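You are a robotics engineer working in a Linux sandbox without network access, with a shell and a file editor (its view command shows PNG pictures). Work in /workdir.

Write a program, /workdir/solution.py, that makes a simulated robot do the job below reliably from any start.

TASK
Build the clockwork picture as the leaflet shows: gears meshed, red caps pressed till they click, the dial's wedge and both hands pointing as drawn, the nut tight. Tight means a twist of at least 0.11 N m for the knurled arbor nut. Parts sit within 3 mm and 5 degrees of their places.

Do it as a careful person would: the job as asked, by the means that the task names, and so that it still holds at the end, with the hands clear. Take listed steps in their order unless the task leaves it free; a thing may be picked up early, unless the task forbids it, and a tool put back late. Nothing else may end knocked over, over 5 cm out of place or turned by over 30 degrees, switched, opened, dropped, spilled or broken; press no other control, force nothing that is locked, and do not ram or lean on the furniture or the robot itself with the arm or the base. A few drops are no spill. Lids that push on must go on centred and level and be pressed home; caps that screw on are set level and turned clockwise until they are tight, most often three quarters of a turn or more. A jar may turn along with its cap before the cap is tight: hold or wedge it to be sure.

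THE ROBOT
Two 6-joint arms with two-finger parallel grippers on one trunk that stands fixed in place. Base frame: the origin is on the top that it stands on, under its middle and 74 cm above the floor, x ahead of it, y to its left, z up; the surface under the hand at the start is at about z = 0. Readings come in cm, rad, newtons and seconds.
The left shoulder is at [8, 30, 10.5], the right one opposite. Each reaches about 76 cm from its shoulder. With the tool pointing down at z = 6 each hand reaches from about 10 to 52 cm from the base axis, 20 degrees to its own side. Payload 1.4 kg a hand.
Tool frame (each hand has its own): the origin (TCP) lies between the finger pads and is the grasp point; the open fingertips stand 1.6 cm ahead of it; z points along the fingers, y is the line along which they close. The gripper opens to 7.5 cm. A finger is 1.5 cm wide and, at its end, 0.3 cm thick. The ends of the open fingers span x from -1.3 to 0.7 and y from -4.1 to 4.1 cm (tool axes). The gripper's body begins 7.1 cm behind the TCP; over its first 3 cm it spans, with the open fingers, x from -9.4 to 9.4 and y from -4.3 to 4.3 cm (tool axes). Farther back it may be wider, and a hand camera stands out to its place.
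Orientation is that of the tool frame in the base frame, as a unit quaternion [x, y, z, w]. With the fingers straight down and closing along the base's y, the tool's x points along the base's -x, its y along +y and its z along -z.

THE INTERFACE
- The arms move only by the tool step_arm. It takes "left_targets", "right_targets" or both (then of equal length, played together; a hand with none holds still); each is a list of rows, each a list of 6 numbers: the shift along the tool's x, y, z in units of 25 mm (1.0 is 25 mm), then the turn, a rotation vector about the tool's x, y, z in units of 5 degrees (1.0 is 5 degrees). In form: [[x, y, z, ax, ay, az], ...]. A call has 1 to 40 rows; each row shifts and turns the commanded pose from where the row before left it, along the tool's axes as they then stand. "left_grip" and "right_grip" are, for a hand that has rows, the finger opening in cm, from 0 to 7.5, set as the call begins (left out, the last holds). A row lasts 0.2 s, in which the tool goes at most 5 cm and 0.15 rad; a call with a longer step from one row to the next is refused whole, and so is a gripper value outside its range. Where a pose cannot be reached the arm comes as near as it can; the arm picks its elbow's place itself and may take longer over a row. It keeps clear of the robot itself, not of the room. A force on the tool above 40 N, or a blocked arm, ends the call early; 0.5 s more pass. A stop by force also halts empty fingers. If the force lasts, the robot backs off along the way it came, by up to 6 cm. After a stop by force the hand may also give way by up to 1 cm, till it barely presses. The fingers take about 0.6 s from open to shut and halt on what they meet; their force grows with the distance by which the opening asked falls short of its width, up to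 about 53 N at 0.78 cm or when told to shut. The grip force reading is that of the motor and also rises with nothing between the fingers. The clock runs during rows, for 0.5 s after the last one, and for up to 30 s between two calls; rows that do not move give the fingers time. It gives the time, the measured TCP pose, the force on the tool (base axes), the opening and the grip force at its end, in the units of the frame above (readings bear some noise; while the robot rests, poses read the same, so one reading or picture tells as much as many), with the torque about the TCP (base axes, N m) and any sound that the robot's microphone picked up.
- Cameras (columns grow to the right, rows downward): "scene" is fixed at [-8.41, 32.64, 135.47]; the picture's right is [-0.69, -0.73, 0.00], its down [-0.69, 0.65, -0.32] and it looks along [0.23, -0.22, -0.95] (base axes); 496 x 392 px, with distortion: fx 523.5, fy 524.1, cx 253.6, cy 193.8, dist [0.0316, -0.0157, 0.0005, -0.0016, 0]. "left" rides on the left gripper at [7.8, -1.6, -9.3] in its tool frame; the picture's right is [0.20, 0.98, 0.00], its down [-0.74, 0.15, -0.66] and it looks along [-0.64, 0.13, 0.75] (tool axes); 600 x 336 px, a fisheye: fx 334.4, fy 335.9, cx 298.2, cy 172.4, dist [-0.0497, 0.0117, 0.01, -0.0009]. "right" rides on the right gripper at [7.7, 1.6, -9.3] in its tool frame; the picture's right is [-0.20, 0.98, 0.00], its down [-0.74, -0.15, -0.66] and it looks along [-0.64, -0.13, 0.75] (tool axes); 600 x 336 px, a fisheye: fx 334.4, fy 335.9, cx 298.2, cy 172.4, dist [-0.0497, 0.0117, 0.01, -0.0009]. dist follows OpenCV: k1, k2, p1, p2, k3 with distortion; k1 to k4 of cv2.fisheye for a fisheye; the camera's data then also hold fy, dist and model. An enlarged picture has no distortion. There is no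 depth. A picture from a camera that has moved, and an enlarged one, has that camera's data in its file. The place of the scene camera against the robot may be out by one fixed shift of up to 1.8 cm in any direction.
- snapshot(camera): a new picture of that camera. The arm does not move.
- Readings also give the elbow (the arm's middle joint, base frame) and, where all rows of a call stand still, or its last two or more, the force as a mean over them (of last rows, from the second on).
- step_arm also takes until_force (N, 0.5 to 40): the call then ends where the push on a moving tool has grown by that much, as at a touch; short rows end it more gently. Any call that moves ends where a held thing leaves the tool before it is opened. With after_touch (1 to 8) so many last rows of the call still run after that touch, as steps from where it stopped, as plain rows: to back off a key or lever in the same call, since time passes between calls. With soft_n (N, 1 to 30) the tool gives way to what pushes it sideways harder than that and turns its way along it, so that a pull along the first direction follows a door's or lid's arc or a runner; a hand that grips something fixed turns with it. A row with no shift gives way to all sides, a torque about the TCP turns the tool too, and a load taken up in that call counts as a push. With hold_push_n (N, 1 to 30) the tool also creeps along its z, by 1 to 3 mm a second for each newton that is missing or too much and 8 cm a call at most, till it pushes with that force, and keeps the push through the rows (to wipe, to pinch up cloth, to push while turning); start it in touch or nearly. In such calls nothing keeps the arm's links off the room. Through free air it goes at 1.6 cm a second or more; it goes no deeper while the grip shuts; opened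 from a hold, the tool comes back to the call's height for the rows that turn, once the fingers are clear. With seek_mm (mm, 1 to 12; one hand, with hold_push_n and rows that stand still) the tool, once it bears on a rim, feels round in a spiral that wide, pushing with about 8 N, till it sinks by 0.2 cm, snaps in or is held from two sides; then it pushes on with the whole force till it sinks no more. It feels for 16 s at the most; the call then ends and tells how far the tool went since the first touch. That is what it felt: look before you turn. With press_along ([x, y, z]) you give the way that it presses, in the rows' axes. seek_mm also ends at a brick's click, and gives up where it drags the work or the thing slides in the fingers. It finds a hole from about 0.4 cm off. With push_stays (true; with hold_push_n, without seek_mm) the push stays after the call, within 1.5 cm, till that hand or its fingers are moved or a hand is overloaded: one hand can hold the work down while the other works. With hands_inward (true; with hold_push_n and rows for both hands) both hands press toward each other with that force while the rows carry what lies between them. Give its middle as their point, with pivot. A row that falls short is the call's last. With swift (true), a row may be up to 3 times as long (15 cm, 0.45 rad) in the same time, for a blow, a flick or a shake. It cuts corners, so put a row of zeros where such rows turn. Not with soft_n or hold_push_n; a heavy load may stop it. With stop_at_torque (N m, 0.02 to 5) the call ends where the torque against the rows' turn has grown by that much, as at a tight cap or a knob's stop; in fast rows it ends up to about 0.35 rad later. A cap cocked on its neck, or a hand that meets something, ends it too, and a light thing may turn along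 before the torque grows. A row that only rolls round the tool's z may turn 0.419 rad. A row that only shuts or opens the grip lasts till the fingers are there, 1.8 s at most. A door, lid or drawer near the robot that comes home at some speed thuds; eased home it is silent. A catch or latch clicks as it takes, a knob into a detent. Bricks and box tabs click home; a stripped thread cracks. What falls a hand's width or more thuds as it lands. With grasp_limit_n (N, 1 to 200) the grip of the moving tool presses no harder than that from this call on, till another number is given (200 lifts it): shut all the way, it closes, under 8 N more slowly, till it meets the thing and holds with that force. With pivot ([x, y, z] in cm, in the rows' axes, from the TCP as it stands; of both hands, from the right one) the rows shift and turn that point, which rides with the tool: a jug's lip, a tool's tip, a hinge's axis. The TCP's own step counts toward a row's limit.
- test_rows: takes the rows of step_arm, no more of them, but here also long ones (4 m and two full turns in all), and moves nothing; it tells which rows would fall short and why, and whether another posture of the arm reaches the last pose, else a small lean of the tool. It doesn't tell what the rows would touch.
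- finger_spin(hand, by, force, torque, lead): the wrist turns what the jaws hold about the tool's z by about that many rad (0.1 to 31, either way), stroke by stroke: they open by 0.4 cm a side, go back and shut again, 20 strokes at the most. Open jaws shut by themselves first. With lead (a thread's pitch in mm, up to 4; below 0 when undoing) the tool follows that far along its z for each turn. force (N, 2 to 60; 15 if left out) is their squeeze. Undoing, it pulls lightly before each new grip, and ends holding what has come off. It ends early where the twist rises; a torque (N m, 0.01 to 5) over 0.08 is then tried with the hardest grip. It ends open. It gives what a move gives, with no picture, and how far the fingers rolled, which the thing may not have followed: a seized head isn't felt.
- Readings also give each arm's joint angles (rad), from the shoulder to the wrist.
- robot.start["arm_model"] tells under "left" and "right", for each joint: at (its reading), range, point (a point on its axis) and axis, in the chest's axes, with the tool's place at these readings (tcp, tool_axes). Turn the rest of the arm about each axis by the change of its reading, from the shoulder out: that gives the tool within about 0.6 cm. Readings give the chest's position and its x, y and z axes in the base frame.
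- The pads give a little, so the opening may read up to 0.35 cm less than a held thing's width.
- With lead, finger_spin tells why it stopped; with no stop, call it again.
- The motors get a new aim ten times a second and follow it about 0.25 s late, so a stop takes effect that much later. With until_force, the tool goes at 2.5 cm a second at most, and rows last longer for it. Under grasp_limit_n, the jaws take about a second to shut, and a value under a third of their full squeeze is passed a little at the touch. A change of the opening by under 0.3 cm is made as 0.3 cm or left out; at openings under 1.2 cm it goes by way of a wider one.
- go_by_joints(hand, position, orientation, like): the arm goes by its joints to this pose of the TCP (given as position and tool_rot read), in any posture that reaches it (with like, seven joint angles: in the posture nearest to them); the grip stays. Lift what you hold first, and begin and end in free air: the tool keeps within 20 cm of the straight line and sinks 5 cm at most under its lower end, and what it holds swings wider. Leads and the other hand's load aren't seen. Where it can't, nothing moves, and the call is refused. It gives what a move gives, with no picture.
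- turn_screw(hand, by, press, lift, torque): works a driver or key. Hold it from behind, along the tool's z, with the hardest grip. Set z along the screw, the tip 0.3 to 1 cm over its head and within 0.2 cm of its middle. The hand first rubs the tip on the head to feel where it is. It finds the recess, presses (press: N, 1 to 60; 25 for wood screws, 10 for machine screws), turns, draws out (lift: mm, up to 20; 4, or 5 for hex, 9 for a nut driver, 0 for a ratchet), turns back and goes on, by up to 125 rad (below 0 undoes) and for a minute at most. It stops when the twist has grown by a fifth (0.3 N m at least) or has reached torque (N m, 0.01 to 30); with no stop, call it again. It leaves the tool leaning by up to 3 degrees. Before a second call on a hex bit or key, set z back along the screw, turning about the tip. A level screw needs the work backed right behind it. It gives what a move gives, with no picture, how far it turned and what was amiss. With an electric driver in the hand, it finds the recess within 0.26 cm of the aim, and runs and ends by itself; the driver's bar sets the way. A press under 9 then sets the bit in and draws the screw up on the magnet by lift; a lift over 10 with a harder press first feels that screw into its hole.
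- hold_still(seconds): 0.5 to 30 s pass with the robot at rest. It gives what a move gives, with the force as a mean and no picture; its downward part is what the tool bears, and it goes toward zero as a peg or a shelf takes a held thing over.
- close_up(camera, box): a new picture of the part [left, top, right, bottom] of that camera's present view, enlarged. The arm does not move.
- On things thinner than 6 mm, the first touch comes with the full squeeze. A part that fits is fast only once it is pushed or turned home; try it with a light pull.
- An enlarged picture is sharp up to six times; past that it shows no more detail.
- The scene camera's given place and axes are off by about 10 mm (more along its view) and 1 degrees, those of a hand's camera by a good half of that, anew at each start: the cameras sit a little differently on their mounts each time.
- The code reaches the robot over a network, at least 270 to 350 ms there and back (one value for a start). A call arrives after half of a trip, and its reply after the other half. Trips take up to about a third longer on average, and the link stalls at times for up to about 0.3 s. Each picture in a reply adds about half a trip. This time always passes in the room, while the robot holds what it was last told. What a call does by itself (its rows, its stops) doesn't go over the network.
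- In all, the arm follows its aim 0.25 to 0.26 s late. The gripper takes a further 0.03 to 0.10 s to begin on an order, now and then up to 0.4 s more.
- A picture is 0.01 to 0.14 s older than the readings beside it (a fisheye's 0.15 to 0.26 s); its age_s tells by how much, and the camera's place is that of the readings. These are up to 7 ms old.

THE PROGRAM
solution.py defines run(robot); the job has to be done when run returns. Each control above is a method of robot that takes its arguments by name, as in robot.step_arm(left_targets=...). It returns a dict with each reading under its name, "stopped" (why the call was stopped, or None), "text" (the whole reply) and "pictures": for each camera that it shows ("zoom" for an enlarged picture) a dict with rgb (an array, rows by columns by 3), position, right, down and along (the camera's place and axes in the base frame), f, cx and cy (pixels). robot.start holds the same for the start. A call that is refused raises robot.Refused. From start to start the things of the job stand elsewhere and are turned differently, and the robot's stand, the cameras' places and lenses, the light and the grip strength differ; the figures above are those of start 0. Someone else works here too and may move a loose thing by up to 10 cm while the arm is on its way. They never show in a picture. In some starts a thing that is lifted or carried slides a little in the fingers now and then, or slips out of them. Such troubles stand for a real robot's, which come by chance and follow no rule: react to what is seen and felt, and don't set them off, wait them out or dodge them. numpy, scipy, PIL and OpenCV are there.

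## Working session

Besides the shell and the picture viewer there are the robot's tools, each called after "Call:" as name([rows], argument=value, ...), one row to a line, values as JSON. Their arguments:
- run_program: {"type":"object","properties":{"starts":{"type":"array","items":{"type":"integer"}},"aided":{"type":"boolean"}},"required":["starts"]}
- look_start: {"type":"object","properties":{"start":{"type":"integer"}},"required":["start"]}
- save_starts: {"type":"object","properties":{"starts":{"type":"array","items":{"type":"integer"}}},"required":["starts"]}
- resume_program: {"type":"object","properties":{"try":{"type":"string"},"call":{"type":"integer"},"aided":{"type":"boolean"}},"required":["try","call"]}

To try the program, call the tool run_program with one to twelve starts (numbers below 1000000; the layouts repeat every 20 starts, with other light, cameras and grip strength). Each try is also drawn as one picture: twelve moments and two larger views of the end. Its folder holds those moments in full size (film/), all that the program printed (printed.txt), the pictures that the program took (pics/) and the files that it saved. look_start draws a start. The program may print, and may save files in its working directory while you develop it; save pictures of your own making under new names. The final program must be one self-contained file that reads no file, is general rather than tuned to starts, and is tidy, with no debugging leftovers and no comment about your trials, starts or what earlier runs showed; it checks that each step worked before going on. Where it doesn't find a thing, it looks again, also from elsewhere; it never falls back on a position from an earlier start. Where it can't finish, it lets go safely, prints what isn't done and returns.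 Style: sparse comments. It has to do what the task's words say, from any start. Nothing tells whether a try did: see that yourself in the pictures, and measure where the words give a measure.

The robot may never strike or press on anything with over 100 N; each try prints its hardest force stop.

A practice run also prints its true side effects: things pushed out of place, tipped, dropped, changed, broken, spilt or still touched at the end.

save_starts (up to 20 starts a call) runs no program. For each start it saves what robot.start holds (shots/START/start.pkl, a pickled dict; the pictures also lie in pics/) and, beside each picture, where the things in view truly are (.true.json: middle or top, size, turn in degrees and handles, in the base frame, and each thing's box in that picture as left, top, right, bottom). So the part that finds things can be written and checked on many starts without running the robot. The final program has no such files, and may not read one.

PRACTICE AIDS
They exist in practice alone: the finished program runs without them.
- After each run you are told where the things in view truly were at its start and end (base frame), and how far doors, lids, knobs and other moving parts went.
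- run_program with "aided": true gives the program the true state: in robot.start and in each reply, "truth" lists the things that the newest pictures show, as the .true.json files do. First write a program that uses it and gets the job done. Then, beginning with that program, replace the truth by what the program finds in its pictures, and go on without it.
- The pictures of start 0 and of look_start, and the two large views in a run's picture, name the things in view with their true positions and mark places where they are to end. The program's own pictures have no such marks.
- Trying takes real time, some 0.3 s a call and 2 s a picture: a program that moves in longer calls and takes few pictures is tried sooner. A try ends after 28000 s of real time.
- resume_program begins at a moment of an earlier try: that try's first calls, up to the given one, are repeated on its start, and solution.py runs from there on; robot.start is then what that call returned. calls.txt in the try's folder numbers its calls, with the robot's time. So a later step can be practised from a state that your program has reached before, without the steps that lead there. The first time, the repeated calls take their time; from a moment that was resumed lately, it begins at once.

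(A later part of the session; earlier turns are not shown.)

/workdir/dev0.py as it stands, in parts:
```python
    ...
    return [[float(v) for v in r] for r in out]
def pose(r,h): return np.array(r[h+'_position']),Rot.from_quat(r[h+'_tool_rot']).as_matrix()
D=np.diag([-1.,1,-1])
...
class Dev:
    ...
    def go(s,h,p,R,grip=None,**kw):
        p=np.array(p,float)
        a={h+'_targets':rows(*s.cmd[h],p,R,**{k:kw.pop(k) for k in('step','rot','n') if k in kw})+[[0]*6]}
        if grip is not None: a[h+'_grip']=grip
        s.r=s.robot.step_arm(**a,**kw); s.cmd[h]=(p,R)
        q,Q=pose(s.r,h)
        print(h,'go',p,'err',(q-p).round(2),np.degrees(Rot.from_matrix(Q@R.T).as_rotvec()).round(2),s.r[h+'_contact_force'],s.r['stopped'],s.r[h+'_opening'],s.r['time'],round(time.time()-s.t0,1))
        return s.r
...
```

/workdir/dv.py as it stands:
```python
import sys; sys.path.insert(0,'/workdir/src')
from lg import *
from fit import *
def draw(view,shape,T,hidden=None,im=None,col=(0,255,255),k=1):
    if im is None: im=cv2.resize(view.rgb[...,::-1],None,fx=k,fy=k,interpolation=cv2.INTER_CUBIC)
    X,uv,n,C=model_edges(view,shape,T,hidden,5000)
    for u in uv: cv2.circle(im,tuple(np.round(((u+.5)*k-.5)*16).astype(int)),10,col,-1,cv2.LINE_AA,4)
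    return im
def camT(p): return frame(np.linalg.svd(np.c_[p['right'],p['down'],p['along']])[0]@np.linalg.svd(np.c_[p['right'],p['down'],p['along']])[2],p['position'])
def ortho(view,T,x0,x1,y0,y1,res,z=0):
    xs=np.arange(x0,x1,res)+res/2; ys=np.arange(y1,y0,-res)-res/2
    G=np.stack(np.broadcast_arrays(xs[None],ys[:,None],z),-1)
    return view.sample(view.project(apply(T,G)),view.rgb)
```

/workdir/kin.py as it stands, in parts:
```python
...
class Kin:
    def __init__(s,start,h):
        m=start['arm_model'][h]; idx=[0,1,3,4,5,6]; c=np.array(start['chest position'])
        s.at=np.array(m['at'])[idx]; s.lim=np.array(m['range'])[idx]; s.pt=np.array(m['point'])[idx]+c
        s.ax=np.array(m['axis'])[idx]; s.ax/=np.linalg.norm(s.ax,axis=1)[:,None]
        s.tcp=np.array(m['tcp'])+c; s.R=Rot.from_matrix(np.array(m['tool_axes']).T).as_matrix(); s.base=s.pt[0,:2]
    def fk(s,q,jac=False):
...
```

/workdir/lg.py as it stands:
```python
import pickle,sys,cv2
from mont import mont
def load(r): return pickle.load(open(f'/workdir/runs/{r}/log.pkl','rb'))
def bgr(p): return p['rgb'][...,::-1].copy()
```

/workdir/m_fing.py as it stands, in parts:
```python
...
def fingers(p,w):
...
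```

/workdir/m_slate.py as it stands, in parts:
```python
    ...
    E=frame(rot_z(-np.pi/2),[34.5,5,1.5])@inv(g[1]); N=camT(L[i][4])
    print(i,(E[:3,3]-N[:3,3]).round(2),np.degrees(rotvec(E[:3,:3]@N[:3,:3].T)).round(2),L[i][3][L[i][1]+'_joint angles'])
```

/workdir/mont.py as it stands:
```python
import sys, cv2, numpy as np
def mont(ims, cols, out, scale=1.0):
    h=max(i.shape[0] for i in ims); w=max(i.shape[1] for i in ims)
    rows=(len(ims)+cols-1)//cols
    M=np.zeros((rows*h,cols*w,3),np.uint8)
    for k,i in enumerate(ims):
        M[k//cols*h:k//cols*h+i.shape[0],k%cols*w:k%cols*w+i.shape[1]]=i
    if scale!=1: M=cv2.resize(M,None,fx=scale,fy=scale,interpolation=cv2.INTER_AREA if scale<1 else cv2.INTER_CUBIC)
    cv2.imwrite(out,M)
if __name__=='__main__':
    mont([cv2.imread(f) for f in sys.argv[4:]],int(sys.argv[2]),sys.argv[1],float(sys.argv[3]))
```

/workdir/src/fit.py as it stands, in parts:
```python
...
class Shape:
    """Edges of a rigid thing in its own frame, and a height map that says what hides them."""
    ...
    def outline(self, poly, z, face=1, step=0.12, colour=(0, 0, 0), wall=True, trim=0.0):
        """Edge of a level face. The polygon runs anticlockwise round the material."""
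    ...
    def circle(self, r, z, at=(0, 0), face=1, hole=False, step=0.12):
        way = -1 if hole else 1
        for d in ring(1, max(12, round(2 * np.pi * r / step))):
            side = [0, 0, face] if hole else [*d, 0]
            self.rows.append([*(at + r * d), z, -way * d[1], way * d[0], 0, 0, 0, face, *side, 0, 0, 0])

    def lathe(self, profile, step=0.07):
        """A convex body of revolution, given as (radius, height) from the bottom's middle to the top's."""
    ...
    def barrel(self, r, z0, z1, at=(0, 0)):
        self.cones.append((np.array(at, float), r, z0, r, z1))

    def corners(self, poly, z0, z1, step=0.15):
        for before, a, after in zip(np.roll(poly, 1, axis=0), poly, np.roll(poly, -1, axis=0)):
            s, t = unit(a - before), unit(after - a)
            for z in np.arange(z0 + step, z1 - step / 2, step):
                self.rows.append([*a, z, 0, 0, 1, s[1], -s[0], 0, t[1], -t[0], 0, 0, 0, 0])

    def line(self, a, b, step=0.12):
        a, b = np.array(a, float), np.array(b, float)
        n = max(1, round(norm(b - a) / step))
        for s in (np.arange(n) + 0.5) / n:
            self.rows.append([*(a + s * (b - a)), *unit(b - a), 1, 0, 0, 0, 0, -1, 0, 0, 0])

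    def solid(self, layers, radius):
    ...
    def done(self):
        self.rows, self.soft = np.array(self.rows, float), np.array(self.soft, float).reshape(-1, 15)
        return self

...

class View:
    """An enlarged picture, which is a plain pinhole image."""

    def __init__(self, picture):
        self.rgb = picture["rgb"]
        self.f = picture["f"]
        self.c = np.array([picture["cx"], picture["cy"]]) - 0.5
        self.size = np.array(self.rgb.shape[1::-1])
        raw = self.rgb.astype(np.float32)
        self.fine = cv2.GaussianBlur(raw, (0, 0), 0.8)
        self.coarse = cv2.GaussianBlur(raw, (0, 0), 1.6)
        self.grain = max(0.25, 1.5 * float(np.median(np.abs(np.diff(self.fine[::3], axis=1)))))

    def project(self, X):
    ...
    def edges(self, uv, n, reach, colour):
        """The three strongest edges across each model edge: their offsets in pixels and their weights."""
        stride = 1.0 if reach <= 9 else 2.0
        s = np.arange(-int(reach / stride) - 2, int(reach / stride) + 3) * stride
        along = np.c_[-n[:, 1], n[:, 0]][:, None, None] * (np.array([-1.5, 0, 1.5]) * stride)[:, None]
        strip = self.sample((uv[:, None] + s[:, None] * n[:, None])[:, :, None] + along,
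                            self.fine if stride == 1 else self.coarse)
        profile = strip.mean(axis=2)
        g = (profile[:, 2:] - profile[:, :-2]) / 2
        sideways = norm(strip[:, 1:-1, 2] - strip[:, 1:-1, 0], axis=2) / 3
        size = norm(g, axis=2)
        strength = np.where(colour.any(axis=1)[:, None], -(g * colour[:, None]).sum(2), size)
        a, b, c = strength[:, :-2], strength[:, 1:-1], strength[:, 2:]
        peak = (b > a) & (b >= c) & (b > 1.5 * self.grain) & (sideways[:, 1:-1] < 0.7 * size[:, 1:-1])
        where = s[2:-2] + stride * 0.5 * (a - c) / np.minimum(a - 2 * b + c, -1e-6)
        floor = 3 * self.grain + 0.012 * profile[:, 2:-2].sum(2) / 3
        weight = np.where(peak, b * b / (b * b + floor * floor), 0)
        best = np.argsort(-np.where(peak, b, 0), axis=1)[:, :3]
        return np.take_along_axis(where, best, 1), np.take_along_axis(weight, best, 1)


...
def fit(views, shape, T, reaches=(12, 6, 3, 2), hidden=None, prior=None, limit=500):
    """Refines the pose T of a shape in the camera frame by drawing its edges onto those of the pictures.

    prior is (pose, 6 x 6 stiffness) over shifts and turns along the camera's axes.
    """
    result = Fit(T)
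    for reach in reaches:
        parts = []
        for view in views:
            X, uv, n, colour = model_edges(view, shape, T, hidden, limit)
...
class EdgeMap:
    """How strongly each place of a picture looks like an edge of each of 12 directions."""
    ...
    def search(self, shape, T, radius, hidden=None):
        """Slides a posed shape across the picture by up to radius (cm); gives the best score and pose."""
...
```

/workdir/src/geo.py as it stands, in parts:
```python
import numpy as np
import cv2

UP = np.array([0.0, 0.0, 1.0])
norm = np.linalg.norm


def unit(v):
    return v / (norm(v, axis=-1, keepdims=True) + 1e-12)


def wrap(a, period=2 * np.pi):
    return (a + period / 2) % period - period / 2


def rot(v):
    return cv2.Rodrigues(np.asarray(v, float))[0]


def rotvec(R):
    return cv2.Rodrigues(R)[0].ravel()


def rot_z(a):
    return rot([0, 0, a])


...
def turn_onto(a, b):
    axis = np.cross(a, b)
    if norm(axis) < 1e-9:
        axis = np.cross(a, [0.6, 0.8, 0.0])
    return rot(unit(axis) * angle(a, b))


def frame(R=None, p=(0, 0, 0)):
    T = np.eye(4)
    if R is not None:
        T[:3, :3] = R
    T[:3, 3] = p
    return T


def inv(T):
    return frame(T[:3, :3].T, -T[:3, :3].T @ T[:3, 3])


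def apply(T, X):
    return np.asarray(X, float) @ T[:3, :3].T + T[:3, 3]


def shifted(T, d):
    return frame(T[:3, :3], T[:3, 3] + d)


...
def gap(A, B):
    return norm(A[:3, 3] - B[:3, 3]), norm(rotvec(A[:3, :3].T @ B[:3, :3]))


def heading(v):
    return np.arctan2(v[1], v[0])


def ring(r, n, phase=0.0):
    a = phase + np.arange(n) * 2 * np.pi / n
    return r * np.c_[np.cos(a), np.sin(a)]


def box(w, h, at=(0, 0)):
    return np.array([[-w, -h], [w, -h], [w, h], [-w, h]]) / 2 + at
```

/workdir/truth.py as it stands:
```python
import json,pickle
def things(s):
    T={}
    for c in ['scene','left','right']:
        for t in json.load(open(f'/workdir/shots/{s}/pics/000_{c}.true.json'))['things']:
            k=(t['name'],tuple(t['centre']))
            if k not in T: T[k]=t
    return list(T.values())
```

```bash
cd /workdir && python - <<'EOF'
s=open('src/fit.py').read()
s=s.replace("""        weight = np.where(peak, b * b / (b * b + floor * floor), 0)
""","""        nearby = cv2.dilate(b, np.ones((1, 9), np.uint8))
        weight = np.where(peak, b * b / (b * b + floor * floor + np.maximum(nearby * nearby - 2 * b * b, 0)), 0)
""")
s=s.replace("""class View:
    \"\"\"An enlarged picture, which is a plain pinhole image.\"\"\"

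    def __init__(self, picture):
        self.rgb = picture["rgb"]
""","""def hull(points):
    return np.unique(ConvexHull(points).equations.round(4), axis=0)


def prism(poly, z0, z1):
    return hull(np.vstack([np.c_[poly, np.full(len(poly), z)] for z in (z0, z1)]))


def screen(solids):
    \"\"\"A test for points in the camera frame that lie behind any of the (pose, hull) solids.\"\"\"
    planes = [np.c_[eq[:, :3] @ T[:3, :3].T, eq[:, 3] - eq[:, :3] @ T[:3, :3].T @ T[:3, 3] - 0.06] for T, eq in solids]

    def hidden(P):
        out = np.zeros(len(P), bool)
        for eq in planes:
            rate = P @ eq[:, :3].T
            t = -eq[:, 3] / np.where(rate == 0, 1e-9, rate)
            out |= np.where(rate < 0, t, 0).max(axis=1) < np.minimum(np.where(rate < 0, 1, t).min(axis=1), 1)
        return out

    return hidden


class View:
    \"\"\"An enlarged picture, which is a plain pinhole image.\"\"\"

    def __init__(self, picture):
        self.rgb = picture["rgb"]
""")
open('src/fit.py','w').write(s)
g=open('src/geo.py').read()
g=g.replace("import numpy as np\nimport cv2\n","import cv2\nimport numpy as np\nfrom scipy.spatial import ConvexHull\nfrom scipy.spatial.transform import Rotation\n")
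g=g.replace("norm = np.linalg.norm\n","DOWN = np.diag([-1.0, 1.0, -1.0])\nDEG = np.pi / 180\nnorm = np.linalg.norm\n")
g=g.replace("    return cv2.Rodrigues(R)[0].ravel()","    return Rotation.from_matrix(R).as_rotvec()")
open('src/geo.py','w').write(g)
EOF
cat > src/parts.py <<'EOF'
from fit import *

# Lengths are in cm. The slate's frame lies in its painted face, x toward the arbor's end, y toward 12 o'clock.
SLATE_TOP = 1.6
FACE = (25.8, 15.805)
AXLES = {"brass": (-8.996, -1.196), "silver": (-4.797, -4.141), "copper": (-1.325, -1.230),
         "black": (2.645, 0.214), "blue": (5.453, -2.313)}
ARBOR = (9.196, 4.300)
PIN_TOP, ARBOR_TOP = 2.44, 3.6
MOSAICS = {
    (-12.150, 7.193): ".x.x.xx...xxxxx x.x.x.xxx..xxx. xx.xxxxxxxxxxxx xx.xxxx..xxxxxx .xxx.xxxxxxxxxx",
    (-3.381, -4.975): "xx.x.xxx ..xxx... xx.xxxx.",
    (5.387, -2.129): "..x.x.xxxx .xxxxxxxxx xxxx.xxx.. xxxxxxxxxx x.xx.xxxx. xx..xx.xxx ...xxxx.xx",
}
LIGHTER = unit(np.ones(3))
GREENER = unit(np.array([-1.0, 1.0, 0.0]))
TIP = 1.6


def slate_shape(detailed):
    shape = Shape()
    shape.outline(box(*FACE), 0, step=0.2, colour=GREENER, wall=False, trim=0.1)
    if not detailed:
        return shape.done()
    for (x, y), pattern in MOSAICS.items():
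        for j, row in enumerate(pattern.split()):
            for i in (i for i, mark in enumerate(row) if mark == "x"):
                shape.outline(box(0.489, 0.503, (x + 0.6965 * i, y - 0.7126 * j)), 0, step=0.5, colour=LIGHTER,
                              wall=False)
    layers = [(box(0.8, 0.8, ARBOR), 2.5), (ring(0.25, 20) + ARBOR, ARBOR_TOP)]
    shape.corners(box(0.8, 0.8, ARBOR), 0.1, 2.5, step=0.2)
    for at in map(np.array, AXLES.values()):
        shape.circle(0.7, 0.075, at, step=0.2)
        shape.barrel(0.4, 0.2, 1.6, at)
        shape.barrel(0.25, 1.8, 2.3, at)
        layers += [(ring(0.4, 20) + at, 1.6), (ring(0.25, 20) + at, 2.4)]
    shape.solid(layers, 13)
    return shape.done()


def finger_shape(opening):
    shape = Shape()
    for s in (-1, 1):
        y = s * opening / 2
        shape.line([0.55, y, TIP], [-0.57, y, TIP], 0.06)
        shape.line([-0.57, y, TIP], [-1.83, y - 0.035 * s, -0.4], 0.1)
        shape.line([0.60, y + 0.303 * s, 1.5], [0.53, y + 0.69 * s, -0.5], 0.08)
        shape.line([0.52, y + 0.752 * s, -0.9], [0.45, y + 1.62 * s, -2.9], 0.12)
    return shape.done()


def finger_hulls(side):
    """One finger, with its inner face in the plane y = 0, as two convex pieces."""
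    levels = [(TIP, -0.57, 0.32), (-0.9, -2.2, 0.78), (-7.2, -7.0, 3.6)]
    slices = [[(x, y * side, z) for x in (back, 0.6) for y in (0, thick)] for z, back, thick in levels]
    return [hull(np.array(a + b)) for a, b in zip(slices, slices[1:])]


FINGERS = {side: finger_hulls(side) for side in (-1, 1)}
PALM = prism(box(11.0, 13.0, (-3.5, 0)), -25.0, -6.8)


class Kind:
    """A sort of part, with its origin in the middle of its underside.

    The fingertips take it at height tip, where it is width wide; its looks repeat after a turn by period.
    """

    def __init__(self, name, shape, solids, colour, radius, height, width, tip, period):
        self.name, self.shape, self.solids, self.colour = name, shape.done(), solids, np.array(colour, float)
        self.radius, self.height, self.width, self.tip, self.period = radius, height, width, tip, period


def gear(name, teeth, colour, spoked=False):
    flank = [(0.15 * teeth + r, w) for r, w in ((-0.353, 0.251), (-0.132, 0.234), (0.038, 0.192), (0.256, 0.068))]
    tooth = np.array([(np.sqrt(r * r - w * w), s * w) for s in (-1, 1) for r, w in flank[::-s]])
    poly = np.vstack([tooth @ rot_z(2 * np.pi * k / teeth)[:2, :2].T for k in range(teeth)])
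    radius, rim = flank[-1][0], 0.15 * teeth - 0.79
    shape = Shape()
    shape.outline(poly, 0.6, step=0.15)
    shape.outline(poly, 0, face=-1, step=0.3)
    shape.circle(0.9, 1.6, step=0.08)
    shape.circle(0.425, 1.6, hole=True, step=0.08)
    shape.barrel(0.9, 0.6, 1.6)
    if spoked:
        shape.circle(rim, 0.6, hole=True, step=0.2)
    shape.solid([(poly, 0.6)] + [(ring(rim, 40), 0)] * spoked + [(ring(0.9, 40), 1.6)], radius)
    solids = [prism(ring(radius + 0.1, 12), 0, 0.6), prism(ring(0.95, 8), 0.6, 1.6)]
    return Kind(name + " gear", shape, solids, colour, radius, 1.6, 1.8, 0.78, 2 * np.pi / teeth)


def cap():
    shape = Shape()
    shape.lathe([(0, 0), (0.797, 0), (0.797, 1.1), (0.5, 1.318), (0, 1.395)])
    shape.circle(0.28, 0, face=-1, hole=True, step=0.06)
    return Kind("cap", shape, [prism(ring(0.85, 8), 0, 1.35)], (140, 38, 32), 0.8, 1.4, 1.6, 0.25, 0)


def dial():
    shape = Shape()
    shape.circle(2.88, 0.915, step=0.15)
    shape.circle(2.9, 0, face=-1, step=0.2)
    shape.barrel(2.9, 0, 0.9)
    shape.outline(box(0.87, 0.87)[::-1], 0.915, trim=0.05)
    for k in range(1, 12):
        mark = box(0.13, 0.4, (0, 2.5)) if k % 3 else box(0.25, 0.65, (0, 2.376))
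        shape.outline(mark @ rot_z(k * np.pi / 6)[:2, :2].T, 0.915, step=0.14, colour=-LIGHTER, wall=False)
    wedge = np.array([[0, 1.78], [0.433, 2.69], [-0.433, 2.69]])
    shape.outline(wedge, 0.915, step=0.05, colour=-LIGHTER, wall=False, trim=0.05)
    shape.solid([(ring(2.9, 60), 0.9)], 2.9)
    return Kind("dial", shape, [prism(ring(3.0, 12), 0, 0.9)], (215, 200, 170), 2.9, 0.9, 5.8, 0.2, 2 * np.pi)


def hand(name, colour, flank):
    blade = np.array([(s * x, y) for s in (1, -1) for x, y in flank[::s]])
    shape = Shape()
    shape.circle(0.88, 0.91, step=0.08)
    shape.circle(0.9, 0, face=-1, step=0.08)
    shape.barrel(0.9, 0, 0.88)
    shape.outline(box(0.878, 0.878)[::-1], 0.91, step=0.07, trim=0.04)
    shape.outline(blade, 0.213, step=0.08)
    shape.outline(blade, 0.01, face=-1, step=0.1)
    shape.solid([(blade, 0.21), (ring(0.93, 60), 0.86)], 2.8)
    solids = [prism(ring(0.95, 8), 0, 0.9), prism(blade, 0, 0.22)]
    return Kind(name, shape, solids, colour, flank[-1][1], 0.9, 1.8, 0.25, 2 * np.pi)


def nut():
    poly = ring(1.25, 12, np.pi / 12)
    shape = Shape()
    shape.outline(poly, 1.2, step=0.1)
    shape.outline(poly, 0.3, face=-1, step=0.1)
    shape.corners(poly, 0.3, 1.2, step=0.25)
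    shape.circle(0.28, 1.2, hole=True, step=0.06)
    shape.solid([(poly, 1.2)], 1.25)
    return Kind("nut", shape, [prism(poly, 0, 1.2)], (175, 125, 35), 1.25, 1.2, 2.41, 0.32, np.pi / 6)


SLATE, SLATE_BORDER = slate_shape(True), slate_shape(False)
GEARS = {"brass": gear("brass", 22, (195, 140, 40), True), "silver": gear("silver", 12, (175, 170, 162)),
         "copper": gear("copper", 18, (180, 88, 42), True), "black": gear("black", 10, (55, 53, 54)),
         "blue": gear("blue", 15, (85, 125, 165))}
CAP, DIAL, NUT = cap(), dial(), nut()
HOUR = hand("hour hand", (32, 29, 27), [(0.244, 0.88), (0.516, 1.5), (0.01, 2.3)])
MINUTE = hand("minute hand", (45, 70, 135), [(0.208, 0.88), (0.266, 1.8), (0.01, 2.755)])
KINDS = [*GEARS.values(), CAP, DIAL, HOUR, MINUTE, NUT]
EOF
cat > src/arm.py <<'EOF'
from parts import *

REAL_JOINTS = [0, 1, 3, 4, 5, 6]
STILL = [0.0] * 6
WIDE = [75, 0, 525, 168]


class Setback(Exception):
    """A step did not work out."""


class Chain:
    """Kinematics of one arm; all methods also take stacks of poses."""

    def __init__(self, start, side):
        model, chest = start["arm_model"][side], np.array(start["chest position"])
        self.at, self.range, axes, points = (np.array(model[key], float)[REAL_JOINTS]
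                                             for key in ("at", "range", "axis", "point"))
        self.axes, self.points = unit(axes), points + chest
        self.base = self.points[0] * [1, 1, 0]
        self.home = frame(Rotation.from_matrix(np.array(model["tool_axes"]).T).as_matrix(), model["tcp"] + chest)
        self.twists = np.zeros((6, 4, 4))
        self.twists[:, :3, :3] = np.cross(np.eye(3), self.axes[:, None])
        self.twists[:, :3, 3] = np.cross(self.points, self.axes)

    def forward(self, q):
        T, screws = np.eye(4), []
        for i, twist in enumerate(self.twists):
            a = (q[..., i] - self.at[i])[..., None, None]
            T = T @ (np.eye(4) + np.sin(a) * twist + (1 - np.cos(a)) * (twist @ twist))
            screws.append((T[..., :3, :3] @ self.axes[i], T[..., :3, :3] @ self.points[i] + T[..., :3, 3]))
        T = T @ self.home
        return T, np.stack([np.concatenate([np.cross(w, T[..., :3, 3] - p), 20 * w], -1) for w, p in screws], -1)

    def solve(self, T):
        """Joint angles for the poses T and how far (rad) they stay inside their ranges."""
        azimuth = np.arctan2(T[..., 1, 3] - self.base[1], T[..., 0, 3] - self.base[0])
        yaw = np.arctan2(-T[..., 0, 1] - T[..., 1, 0], T[..., 1, 1] - T[..., 0, 0])
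        q = self.at + azimuth[..., None] * np.eye(6)[0] * self.axes[0, 2]
        q[..., 5] += wrap(yaw - azimuth) * np.sign(self.axes[5, 2])
        for _ in range(14):
            now, J = self.forward(q)
            spin = 10 * np.cross(now[..., :3, :3], T[..., :3, :3], axis=-2).sum(-1)
            error = np.concatenate([T[..., :3, 3] - now[..., :3, 3], spin], -1)[..., None]
            Jt = np.swapaxes(J, -1, -2)
            step = np.linalg.solve(Jt @ J + 0.2 * np.eye(6), Jt @ error)[..., 0]
            q = q + step / np.maximum(1, np.abs(step).max(-1, keepdims=True) / 0.5)
            if np.abs(error).max() < 1e-3:
                break
        slack = np.minimum(q - self.range[:, 0], self.range[:, 1] - q).min(-1)
        return q, np.where(np.abs(error).max((-1, -2)) < 0.02, slack, -1.0)

    def polar(self, T):
        """A pose as radius, azimuth, height, roll and two leans about the arm's own base."""
        p = T[:3, 3] - self.base
        M = rot_z(-heading(p)) @ T[:3, :3] @ DOWN
        lean = turn_onto(UP, M[:, 2])
        return np.r_[norm(p[:2]), heading(p), p[2], heading(lean.T @ M[:, 0]), rotvec(lean)[:2]]

    def pose(self, radius, azimuth, height, roll=0.0, lean_x=0.0, lean_y=0.0):
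        R = rot_z(azimuth)
        return frame(R @ rot([lean_x, lean_y, 0]) @ rot_z(roll) @ DOWN, self.base + R @ [radius, 0, height])


class Arm:
    def __init__(self, robot, side):
        self.robot, self.side = robot, side
        self.chain = Chain(robot.start, side)
        self.offsets = np.zeros(6)
        self.note(robot.start)
        self.lens = lens = robot.start["pictures"][side]
        axes = Rotation.from_matrix(np.c_[lens["right"], lens["down"], lens["along"]]).as_matrix()
        self.mount = inv(self.reading) @ frame(axes, lens["position"])
        self.load = None

    def note(self, reply):
        value = {key[len(self.side) + 1:]: v for key, v in reply.items() if key.startswith(self.side + "_")}
        self.reading = frame(Rotation.from_quat(value["tool_rot"]).as_matrix(), value["position"])
        self.joints = np.array(value["joint angles"])[REAL_JOINTS]
        self.opening = value["opening"]
        self.force = np.array(value.get("mean force", value["contact_force"]))
        self.reply = reply
        self.tool = self.corrected(self.offsets)
        return reply

    def corrected(self, offsets):
        """The tool's pose if each joint truly stands off its reading by these offsets."""
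        read, true = self.chain.forward(np.array([self.joints, self.joints + offsets]))[0]
        return true @ inv(read) @ self.reading

    @property
    def eye(self):
        return self.tool @ self.mount

    def slack(self, T):
        q, slack = self.chain.solve(T)
        q = q - self.offsets
        inside = np.minimum(q - self.chain.range[:, 0], self.chain.range[:, 1] - q).min(-1)
        return np.where(slack > -1, inside, -1.0)

    def rows(self, stops, stride=3.0):
        """Rows through the given tool poses, on arcs round the base."""
        path = [self.tool]
        for T in stops:
            a, b = self.chain.polar(path[-1]), self.chain.polar(T)
            d = b - a
            length = norm([d[0], d[1] * max(a[0], b[0]), d[2]])
            n = int(max(length / stride, (abs(d[1] + d[3]) + norm(d[4:])) / 0.11)) + 1
            path += [self.chain.pose(*(a + d * k / n)) for k in range(1, n + 1)]
        path = np.array(path)
        q, slack = self.chain.solve(path)
        known = np.flatnonzero(slack > -1)
        fixes = self.chain.forward(q - self.offsets)[0] @ np.linalg.inv(self.chain.forward(q)[0])
        fixes = fixes[known[np.abs(known - np.arange(len(path))[:, None]).argmin(axis=1)]]
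        path = fixes @ path
        steps = np.linalg.inv(path[:-1]) @ path[1:]
        return np.c_[steps[:, :3, 3] / 2.5, rotvec(steps[:, :3, :3]) / (5 * DEG)].tolist()

    def step(self, rows, grip=None, **options):
        if grip is not None:
            options[self.side + "_grip"] = float(grip)
        return self.note(self.robot.step_arm(**{self.side + "_targets": rows}, **options))

    def move(self, *stops, grip=None, stride=3.0, **options):
        rows = self.rows(stops, stride) + [STILL]
        for k in range(0, len(rows), 40):
            if self.step(rows[k:k + 40], grip, **options)["stopped"]:
                return False
        return True

    def settle(self, T, within=0.05, tries=4, **options):
        """Nudges the tool until its readings show it at T."""
        for _ in range(tries):
            shift, turn = gap(self.tool, T)
            if shift < within and turn < max(0.5 * DEG, 0.1 * within) or not self.move(T, **options):
                break

    def grip(self, opening, **options):
        self.step([STILL] * 4, opening, **options)

    def solids(self, load=True):
        """The gripper, and what it holds, in the camera frame."""
        tool = inv(self.mount)
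        out = [(tool, PALM)] + [(tool @ frame(p=(0, side * self.opening / 2, 0)), piece)
                                for side, pieces in FINGERS.items() for piece in pieces]
        if load and self.load:
            out += [(tool @ self.load.in_hand, piece) for piece in self.load.kind.solids]
        return out

    def pixels(self, P):
        """Where points in the camera frame lie in the fisheye picture."""
        off = norm(P[..., :2], axis=-1, keepdims=True)
        a = np.arctan2(off, P[..., 2:])
        a = a * np.polyval([*self.lens["dist"][::-1], 1], a * a)
        return P[..., :2] / (off + 1e-9) * a * [self.lens["f"], self.lens["fy"]] + [self.lens["cx"], self.lens["cy"]]

    def picture(self, frame_box):
        return View(self.robot.close_up(camera=self.side, box=[float(v) for v in frame_box])["pictures"]["zoom"])

    def zoom(self, P, radius):
        """A picture of a ball about the point P of the camera frame."""
        size = np.array(self.lens["rgb"].shape[1::-1])
        half = np.clip(self.lens["f"] * np.arctan(radius / norm(P)), 52, size[1] / 2 - 1)
        middle = np.clip(self.pixels(P), half, size - half)
        return self.picture([*(middle - half), *(middle + half)])

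    def find_fingers(self):
        """Corrects the camera's place on the gripper from a picture of the open fingers."""
        view, shape, given = self.picture([150, 100, 450, 230]), finger_shape(self.opening), inv(self.mount)
        edges = EdgeMap(view, 3)
        seeds = sorted((edges.search(shape, shifted(given, [0, 0, dz]), 1.5) for dz in np.arange(-1.5, 1.6, 0.2)),
                       key=lambda f: -f.score)
        prior = given, np.diag([1, 1, 1, 3e4, 3e4, 3e4])
        best = max((fit([view], shape, seed.T, (8, 5, 4, 3), prior=prior) for seed in seeds[:4]), key=lambda f: f.score)
        return best
EOF
python - <<'EOF'
import sys; sys.path.insert(0,'/workdir'); 
from dv import *
from arm import *
import time,json
class R: pass
r=R(); r.start=pickle.load(open('/workdir/shots/0/start.pkl','rb'))
print({k:v for k,v in r.start['pictures']['left'].items() if k!='rgb'}); print(r.start['arm_model']['left'])
for h in('left','right'):
    a=Arm(r,h); print(gap(a.chain.forward(a.joints)[0],a.reading),a.chain.polar(a.tool).round(3))
    T=np.array([a.chain.pose(np.random.uniform(12,48),np.random.uniform(-1,1),4,np.random.uniform(-2,2),*np.random.normal(0,.1,2)) for i in range(500)])
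    t=time.time(); q,s=a.chain.solve(T); print(time.time()-t,(s>0).mean(),(s>-1).mean(),np.abs(a.chain.forward(q)[0]-T)[s>-1].max())
    a.offsets=np.random.normal(0,.02,6); a.note(r.start)
    t=time.time(); rows=a.rows([a.chain.pose(24,-.8,17,1.0)]); print(time.time()-t,len(rows),np.abs(rows).max(0))
print([len(k.shape.rows) for k in KINDS],len(SLATE.rows))
EOF
```

```text
{'position': array([32.06, 28.11, 22.4 ]), 'right': array([-0.2063,  0.9785, -0.0058]), 'down': array([0.7365, 0.1591, 0.6574]), 'along': array([ 0.6442,  0.1314, -0.7535]), 'f': 334.4, 'cx': 298.2, 'cy': 172.4, 'fy': 335.9, 'dist': array([-0.0497,  0.0117,  0.01  , -0.0009]), 'model': 'fisheye', 'age_s': 0.191}
{'at': [0.00454, 0.43337, 0.0, 1.2706, 1.43518, 1.56539, 0.00785], 'range': [[-2.58309, 3.01942], [-1.53589, 2.05949], [0.0, 0.0], [0.03491, 3.05433], [-1.53589, 1.53589], [0.03491, 3.10669], [-2.05949, 2.05949]], 'point': [[6.0, 30.0, -4.09], [8.0, 29.99, 0.0], [8.0, 29.99, 0.0], [19.09, 29.94, 23.96], [44.17, 29.82, 26.66], [48.13, 29.81, 19.27], [44.19, 29.8, 15.73]], 'axis': [[0.0, 0.0, -1.0], [0.0046, 1.0, 0.0], [0.0, 0.0, 0.0], [0.0046, 1.0, 0.0], [0.0046, 1.0, 0.0], [1.0, -0.0046, 0.0025], [-0.0025, 0.0054, 1.0]], 'slides': [False, False, False, False, False, False, False], 'tcp': [39.83, 29.72, 2.62], 'tool_axes': [[-1.0, -0.0033, -0.0025], [-0.0033, 1.0, -0.0054], [0.0025, -0.0054, -1.0]]}
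(np.float64(0.03543235745144212), np.float64(0.0013708707001073874)) [ 3.3831e+01 -8.0000e-03  1.3120e+01  1.2000e-02 -6.0000e-03 -2.0000e-03]
0.03294825553894043 0.948 0.978 0.000117627926577768
0.004401206970214844 10 [0.80517021 0.93703306 0.12442908 0.06174458 0.04536835 0.24448255]
(np.float64(0.08006909061111359), np.float64(0.001638212753647243)) [ 3.3981e+01  9.0000e-03  1.3100e+01 -1.7000e-02  8.0000e-03 -8.0000e-03]
0.03245139122009277 0.958 0.982 0.014311346326998375
0.004194498062133789 10 [0.88161921 1.08052335 0.1956674  0.06423921 0.04771401 0.29712331]
[601, 356, 506, 304, 419, 173, 393, 269, 281, 209] 1062
```

```bash
cd /workdir && df -h . | tail -1; ls runs/008_start31/pics | head -12; du -sh runs/008_start31/pics; cat runs/008_start31/calls.txt | head -8 | cut -c1-200; cat runs/008_start31/pics/$(ls runs/008_start31/pics | grep zoom | grep json | head -1) | head -c 600; python - <<'EOF'
import sys; sys.path.insert(0,'/workdir')
from lg import *
import glob,numpy as np
L=load('008_start31'); f=sorted(glob.glob('/workdir/runs/008_start31/pics/*zoom*.png')); print(len(f),len(L),np.abs(cv2.imread(f[0]).astype(int)-bgr(L[0][4])).max())
print({k:v for k,v in L[0][3].items()})
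EOF
```

```text
/dev/vda        252G  1.6G   80G   2% /
000_left.json
000_left.png
000_right.json
000_right.png
000_scene.json
000_scene.png
004_zoom.json
004_zoom.png
008_zoom.json
008_zoom.png
011_zoom.json
011_zoom.png
9.4M	runs/008_start31/pics
1 1.3 s step_arm
2 2.6 s step_arm
3 4.0 s step_arm
4 4.4 s close_up
5 5.8 s step_arm
6 7.2 s step_arm
7 7.6 s close_up
8 8.9 s step_arm
{"position": [28.37, 28.28, 23.32], "right": [-0.2016, 0.9795, 0.0002], "down": [0.7367, 0.1514, 0.6591], "along": [0.6455, 0.133, -0.7521], "f": 604.1, "cx": 295.6, "cy": 314.9, "age_s": 0.185}21 21 0
{'stopped': None, 'text': "time: 4.0\nleft_position: [36.09, 29.9, 14.01]\nleft_tool_rot: [0.0, 1.0, 0.0, 0.002]\nleft_contact_force: [1.4, 0.2, 0.6]\nleft_mean force: [1.15, 0.01, 0.77]\nleft_torque: [-0.02, 0.04, 0.05]\nleft_opening: 7.5\nleft_finger_force: 0.1\nleft_joint angles: [0.003, 0.279, 0.0, 1.443, 1.415, 1.571, 0.003]\nleft_elbow: [15.29, 30.01, 35.9]\nright_position: [39.82, -29.73, 13.09]\nright_tool_rot: [0.002, 1.0, 0.003, 0.001]\nright_contact_force: [-0.5, -0.3, -0.9]\nright_mean force: [0.15, -0.07, 0.04]\nright_torque: [0.0, 0.01, 0.04]\nright_opening: 7.5\nright_finger_force: 0.0\nright_joint angles: [0.003, 0.433, 0.0, 1.272, 1.435, 1.564, 0.007]\nright_elbow: [19.1, -30.0, 34.5]\nleft joints allow a turn about the tool's z of: [2.094, -2.094]\nchest position: [0.02, -0.02, 10.51]\nchest axes: [[1.0, 0.0, 0.0], [0.0, 1.0, 0.0], [0.0, 0.0, 1.0]]", 'time': 4.0, 'left_position': [36.09, 29.9, 14.01], 'left_tool_rot': [0.0, 1.0, 0.0, 0.002], 'left_contact_force': [1.4, 0.2, 0.6], 'left_mean force': [1.15, 0.01, 0.77], 'left_torque': [-0.02, 0.04, 0.05], 'left_opening': 7.5, 'left_finger_force': 0.1, 'left_joint angles': [0.003, 0.279, 0.0, 1.443, 1.415, 1.571, 0.003], 'left_elbow':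 [15.29, 30.01, 35.9], 'right_position': [39.82, -29.73, 13.09], 'right_tool_rot': [0.002, 1.0, 0.003, 0.001], 'right_contact_force': [-0.5, -0.3, -0.9], 'right_mean force': [0.15, -0.07, 0.04], 'right_torque': [0.0, 0.01, 0.04], 'right_opening': 7.5, 'right_finger_force': 0.0, 'right_joint angles': [0.003, 0.433, 0.0, 1.272, 1.435, 1.564, 0.007], 'right_elbow': [19.1, -30.0, 34.5], "left joints allow a turn about the tool's z of": [2.094, -2.094], 'chest position': [0.02, -0.02, 10.51], 'chest axes': [[1.0, 0.0, 0.0], [0.0, 1.0, 0.0], [0.0, 0.0, 1.0]], 'truth': [{'name': 'painted slate with axles', 'centre': [34.5, 5.0, 2.6], 'size': [27.0, 17.0, 5.2], 'yaw': -90.0, 'tilt': 0, 'foot_top_z': [0.0, 5.2]}, {'name': 'brass gear wheel', 'centre': [43.2, 43.9, 1.4], 'size': [7.1, 7.1, 1.6], 'yaw': -63.0, 'tilt': 0, 'foot_top_z': [0.6, 2.2]}, {'name': 'silver gear wheel', 'centre': [32.3, 38.2, 1.4], 'size': [4.1, 4.1, 1.6], 'yaw': 20.0, 'tilt': 0, 'foot_top_z': [0.6, 2.2]}, {'name': 'copper gear wheel', 'centre': [27.5, 25.6, 1.4], 'size': [5.9, 5.8, 1.6], 'yaw': 139.0, 'tilt': 0, 'foot_top_z': [0.6, 2.2]}, {'name': 'black gear wheel', 'centre': [27.5, 48.2, 1.1], 'size': [3.5, 3.4, 1.6], 'yaw': -138.0, 'tilt': 13, 'foot_top_z': [-0.2, 2.5]}, {'name': 'blue gear wheel', 'centre': [16.6, 39.9, 0.8], 'size': [5.0, 5.0, 1.6], 'yaw': 115.0, 'tilt': 0, 'foot_top_z': [0.0, 1.6]}, {'name': 'clock dial', 'centre': [33.7, -17.2, 1.1], 'size': [5.8, 5.8, 0.9], 'yaw': 28.0, 'tilt': 0, 'foot_top_z': [0.6, 1.5]}, {'name': 'black hour hand', 'centre': [33.4, -25.8, 1.1], 'size': [1.8, 3.2, 0.9], 'yaw': 143.0, 'tilt': 0, 'foot_top_z': [0.6, 1.5]}, {'name': 'blue minute hand', 'centre': [24.2, -17.2, 0.9], 'size': [1.8, 3.6, 0.9], 'yaw': -166.0, 'tilt': 26, 'foot_top_z': [-0.1, 1.8]}, {'name':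 'red axle cap', 'centre': [27.1, -11.0, 0.7], 'size': [1.6, 1.6, 1.4], 'yaw': -54.0, 'tilt': 0, 'foot_top_z': [0.0, 1.4]}, {'name': 'red axle cap', 'centre': [26.6, -27.3, 1.3], 'size': [1.6, 1.6, 1.4], 'yaw': -73.0, 'tilt': 0, 'foot_top_z': [0.6, 2.0]}, {'name': 'red axle cap', 'centre': [25.9, -29.8, 1.3], 'size': [1.6, 1.6, 1.4], 'yaw': -131.0, 'tilt': 0, 'foot_top_z': [0.6, 2.0]}, {'name': 'red axle cap', 'centre': [38.4, -31.2, 1.3], 'size': [1.6, 1.6, 1.4], 'yaw': -139.0, 'tilt': 0, 'foot_top_z': [0.6, 2.0]}, {'name': 'red axle cap', 'centre': [26.3, -37.2, 1.3], 'size': [1.6, 1.6, 1.4], 'yaw': 97.0, 'tilt': 0, 'foot_top_z': [0.6, 2.0]}, {'name': 'knurled arbor nut', 'centre': [32.8, -32.4, 1.2], 'size': [2.5, 2.5, 1.2], 'yaw': -26.0, 'tilt': 0, 'foot_top_z': [0.6, 1.8]}, {'name': 'clock parts board', 'centre': [34.8, -26.8, 0.3], 'size': [25.0, 19.0, 0.6], 'yaw': -86.0, 'tilt': 0, 'foot_top_z': [0.0, 0.6]}]}
```

```bash
cd /workdir && cat > tape.py <<'EOF'
import pickle,time,sys,cv2,numpy as np
def pack(r):
    r=dict(r)
    if 'pictures' in r: r['pictures']={k:{**p,'rgb':cv2.imencode('.png',p['rgb'],[cv2.IMWRITE_PNG_COMPRESSION,1])[1]} for k,p in r['pictures'].items()}
    return r
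def unpack(r):
    r=dict(r)
    if 'pictures' in r: r['pictures']={k:{**p,'rgb':cv2.imdecode(p['rgb'],cv2.IMREAD_COLOR)} for k,p in r['pictures'].items()}
    return r
class Tape:
    def __init__(s,robot):
        s.robot=robot; s.start=robot.start; s.Refused=robot.Refused; s.f=open('tape.pkl','wb'); s.n=0; s.last=robot.start; s.truth=robot.start.get('truth')
        pickle.dump(('start',{},pack(s.start)),s.f)
    def __getattr__(s,name):
        def call(**kw):
            try: r=getattr(s.robot,name)(**kw)
            except s.Refused as e:
                pickle.dump((name,kw,{'refused':str(e)}),s.f); s.n+=1; raise
            s.n+=1; s.last=r; s.truth=r.get('truth',s.truth); pickle.dump((name,kw,pack(r)),s.f); s.f.flush(); return r
        return call
def read(run):
    import glob
    out=[]
    with open(glob.glob(f'/workdir/runs/{run}*/tape.pkl')[0] if '_' not in run else f'/workdir/runs/{run}/tape.pkl','rb') as f:
        while True:
            try: out.append(pickle.load(f))
            except (EOFError,pickle.UnpicklingError): return out
class Done(BaseException): pass
class Replay:
    class Refused(Exception): pass
    def __init__(s,run,stop=10**9):
        s.calls=read(run); s.start=unpack(s.calls[0][2]); s.n=0; s.stop=stop; s.truth=s.start.get('truth'); s.last=s.start
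    def __getattr__(s,name):
        def call(**kw):
            s.n+=1
            if s.n>=len(s.calls) or s.n>s.stop: raise Done('end')
            if s.calls[s.n][0]!=name: raise Done(f'diverged at {s.n}: {name} vs {s.calls[s.n][0]}')
            r=s.calls[s.n][2]
            if 'refused' in r: raise s.Refused(r['refused'])
            s.last=r; s.truth=r.get('truth',s.truth); return unpack(r)
        return call
EOF
cat > solution.py <<'EOF'
import sys; sys.path[:0]=['/workdir','/workdir/src']
from tape import Tape
from arm import *
from truth import things
def run(robot):
    sys.stdout=open('log.txt','w',buffering=1)
    robot=Tape(robot)
    sl=[t for t in robot.start['truth'] if 'slate' in t['name']]
    for h,azs in(('left',(-45,-10,25,60)),('right',(50,15,-20,-55))):
        a=Arm(robot,h); done=[]
        for k,az in enumerate(azs):
            T=a.chain.pose(24,az*DEG,17); a.move(T,grip=7.5 if k==0 else 0); print(h,az,gap(a.tool,T))
            if k==0:
                F=a.find_fingers(); print('fingers',F.score,(inv(F.T)-a.mount)[:3,3].round(2)); a.grip(0)
            a.picture(WIDE)
            for t in robot.truth:
                if any(w in t['name'] for w in('board','slate','leaflet','napkin')) or t['centre'] in done or (t['centre'][1]>10)!=(h=='left'): continue
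                d=heading(np.array(t['centre'])-a.chain.base)/DEG
                if min(azs,key=lambda x:abs(x-d))==az:
                    done.append(t['centre']); a.zoom(apply(inv(a.eye),t['centre']),max(t['size'])/2+2); print('ZOOM',robot.n,t['name'],t['centre'],t['yaw'],t['tilt'])
        a.move(a.chain.pose(22,azs[-1]*DEG,17))
EOF
```

```text
(no output)
```

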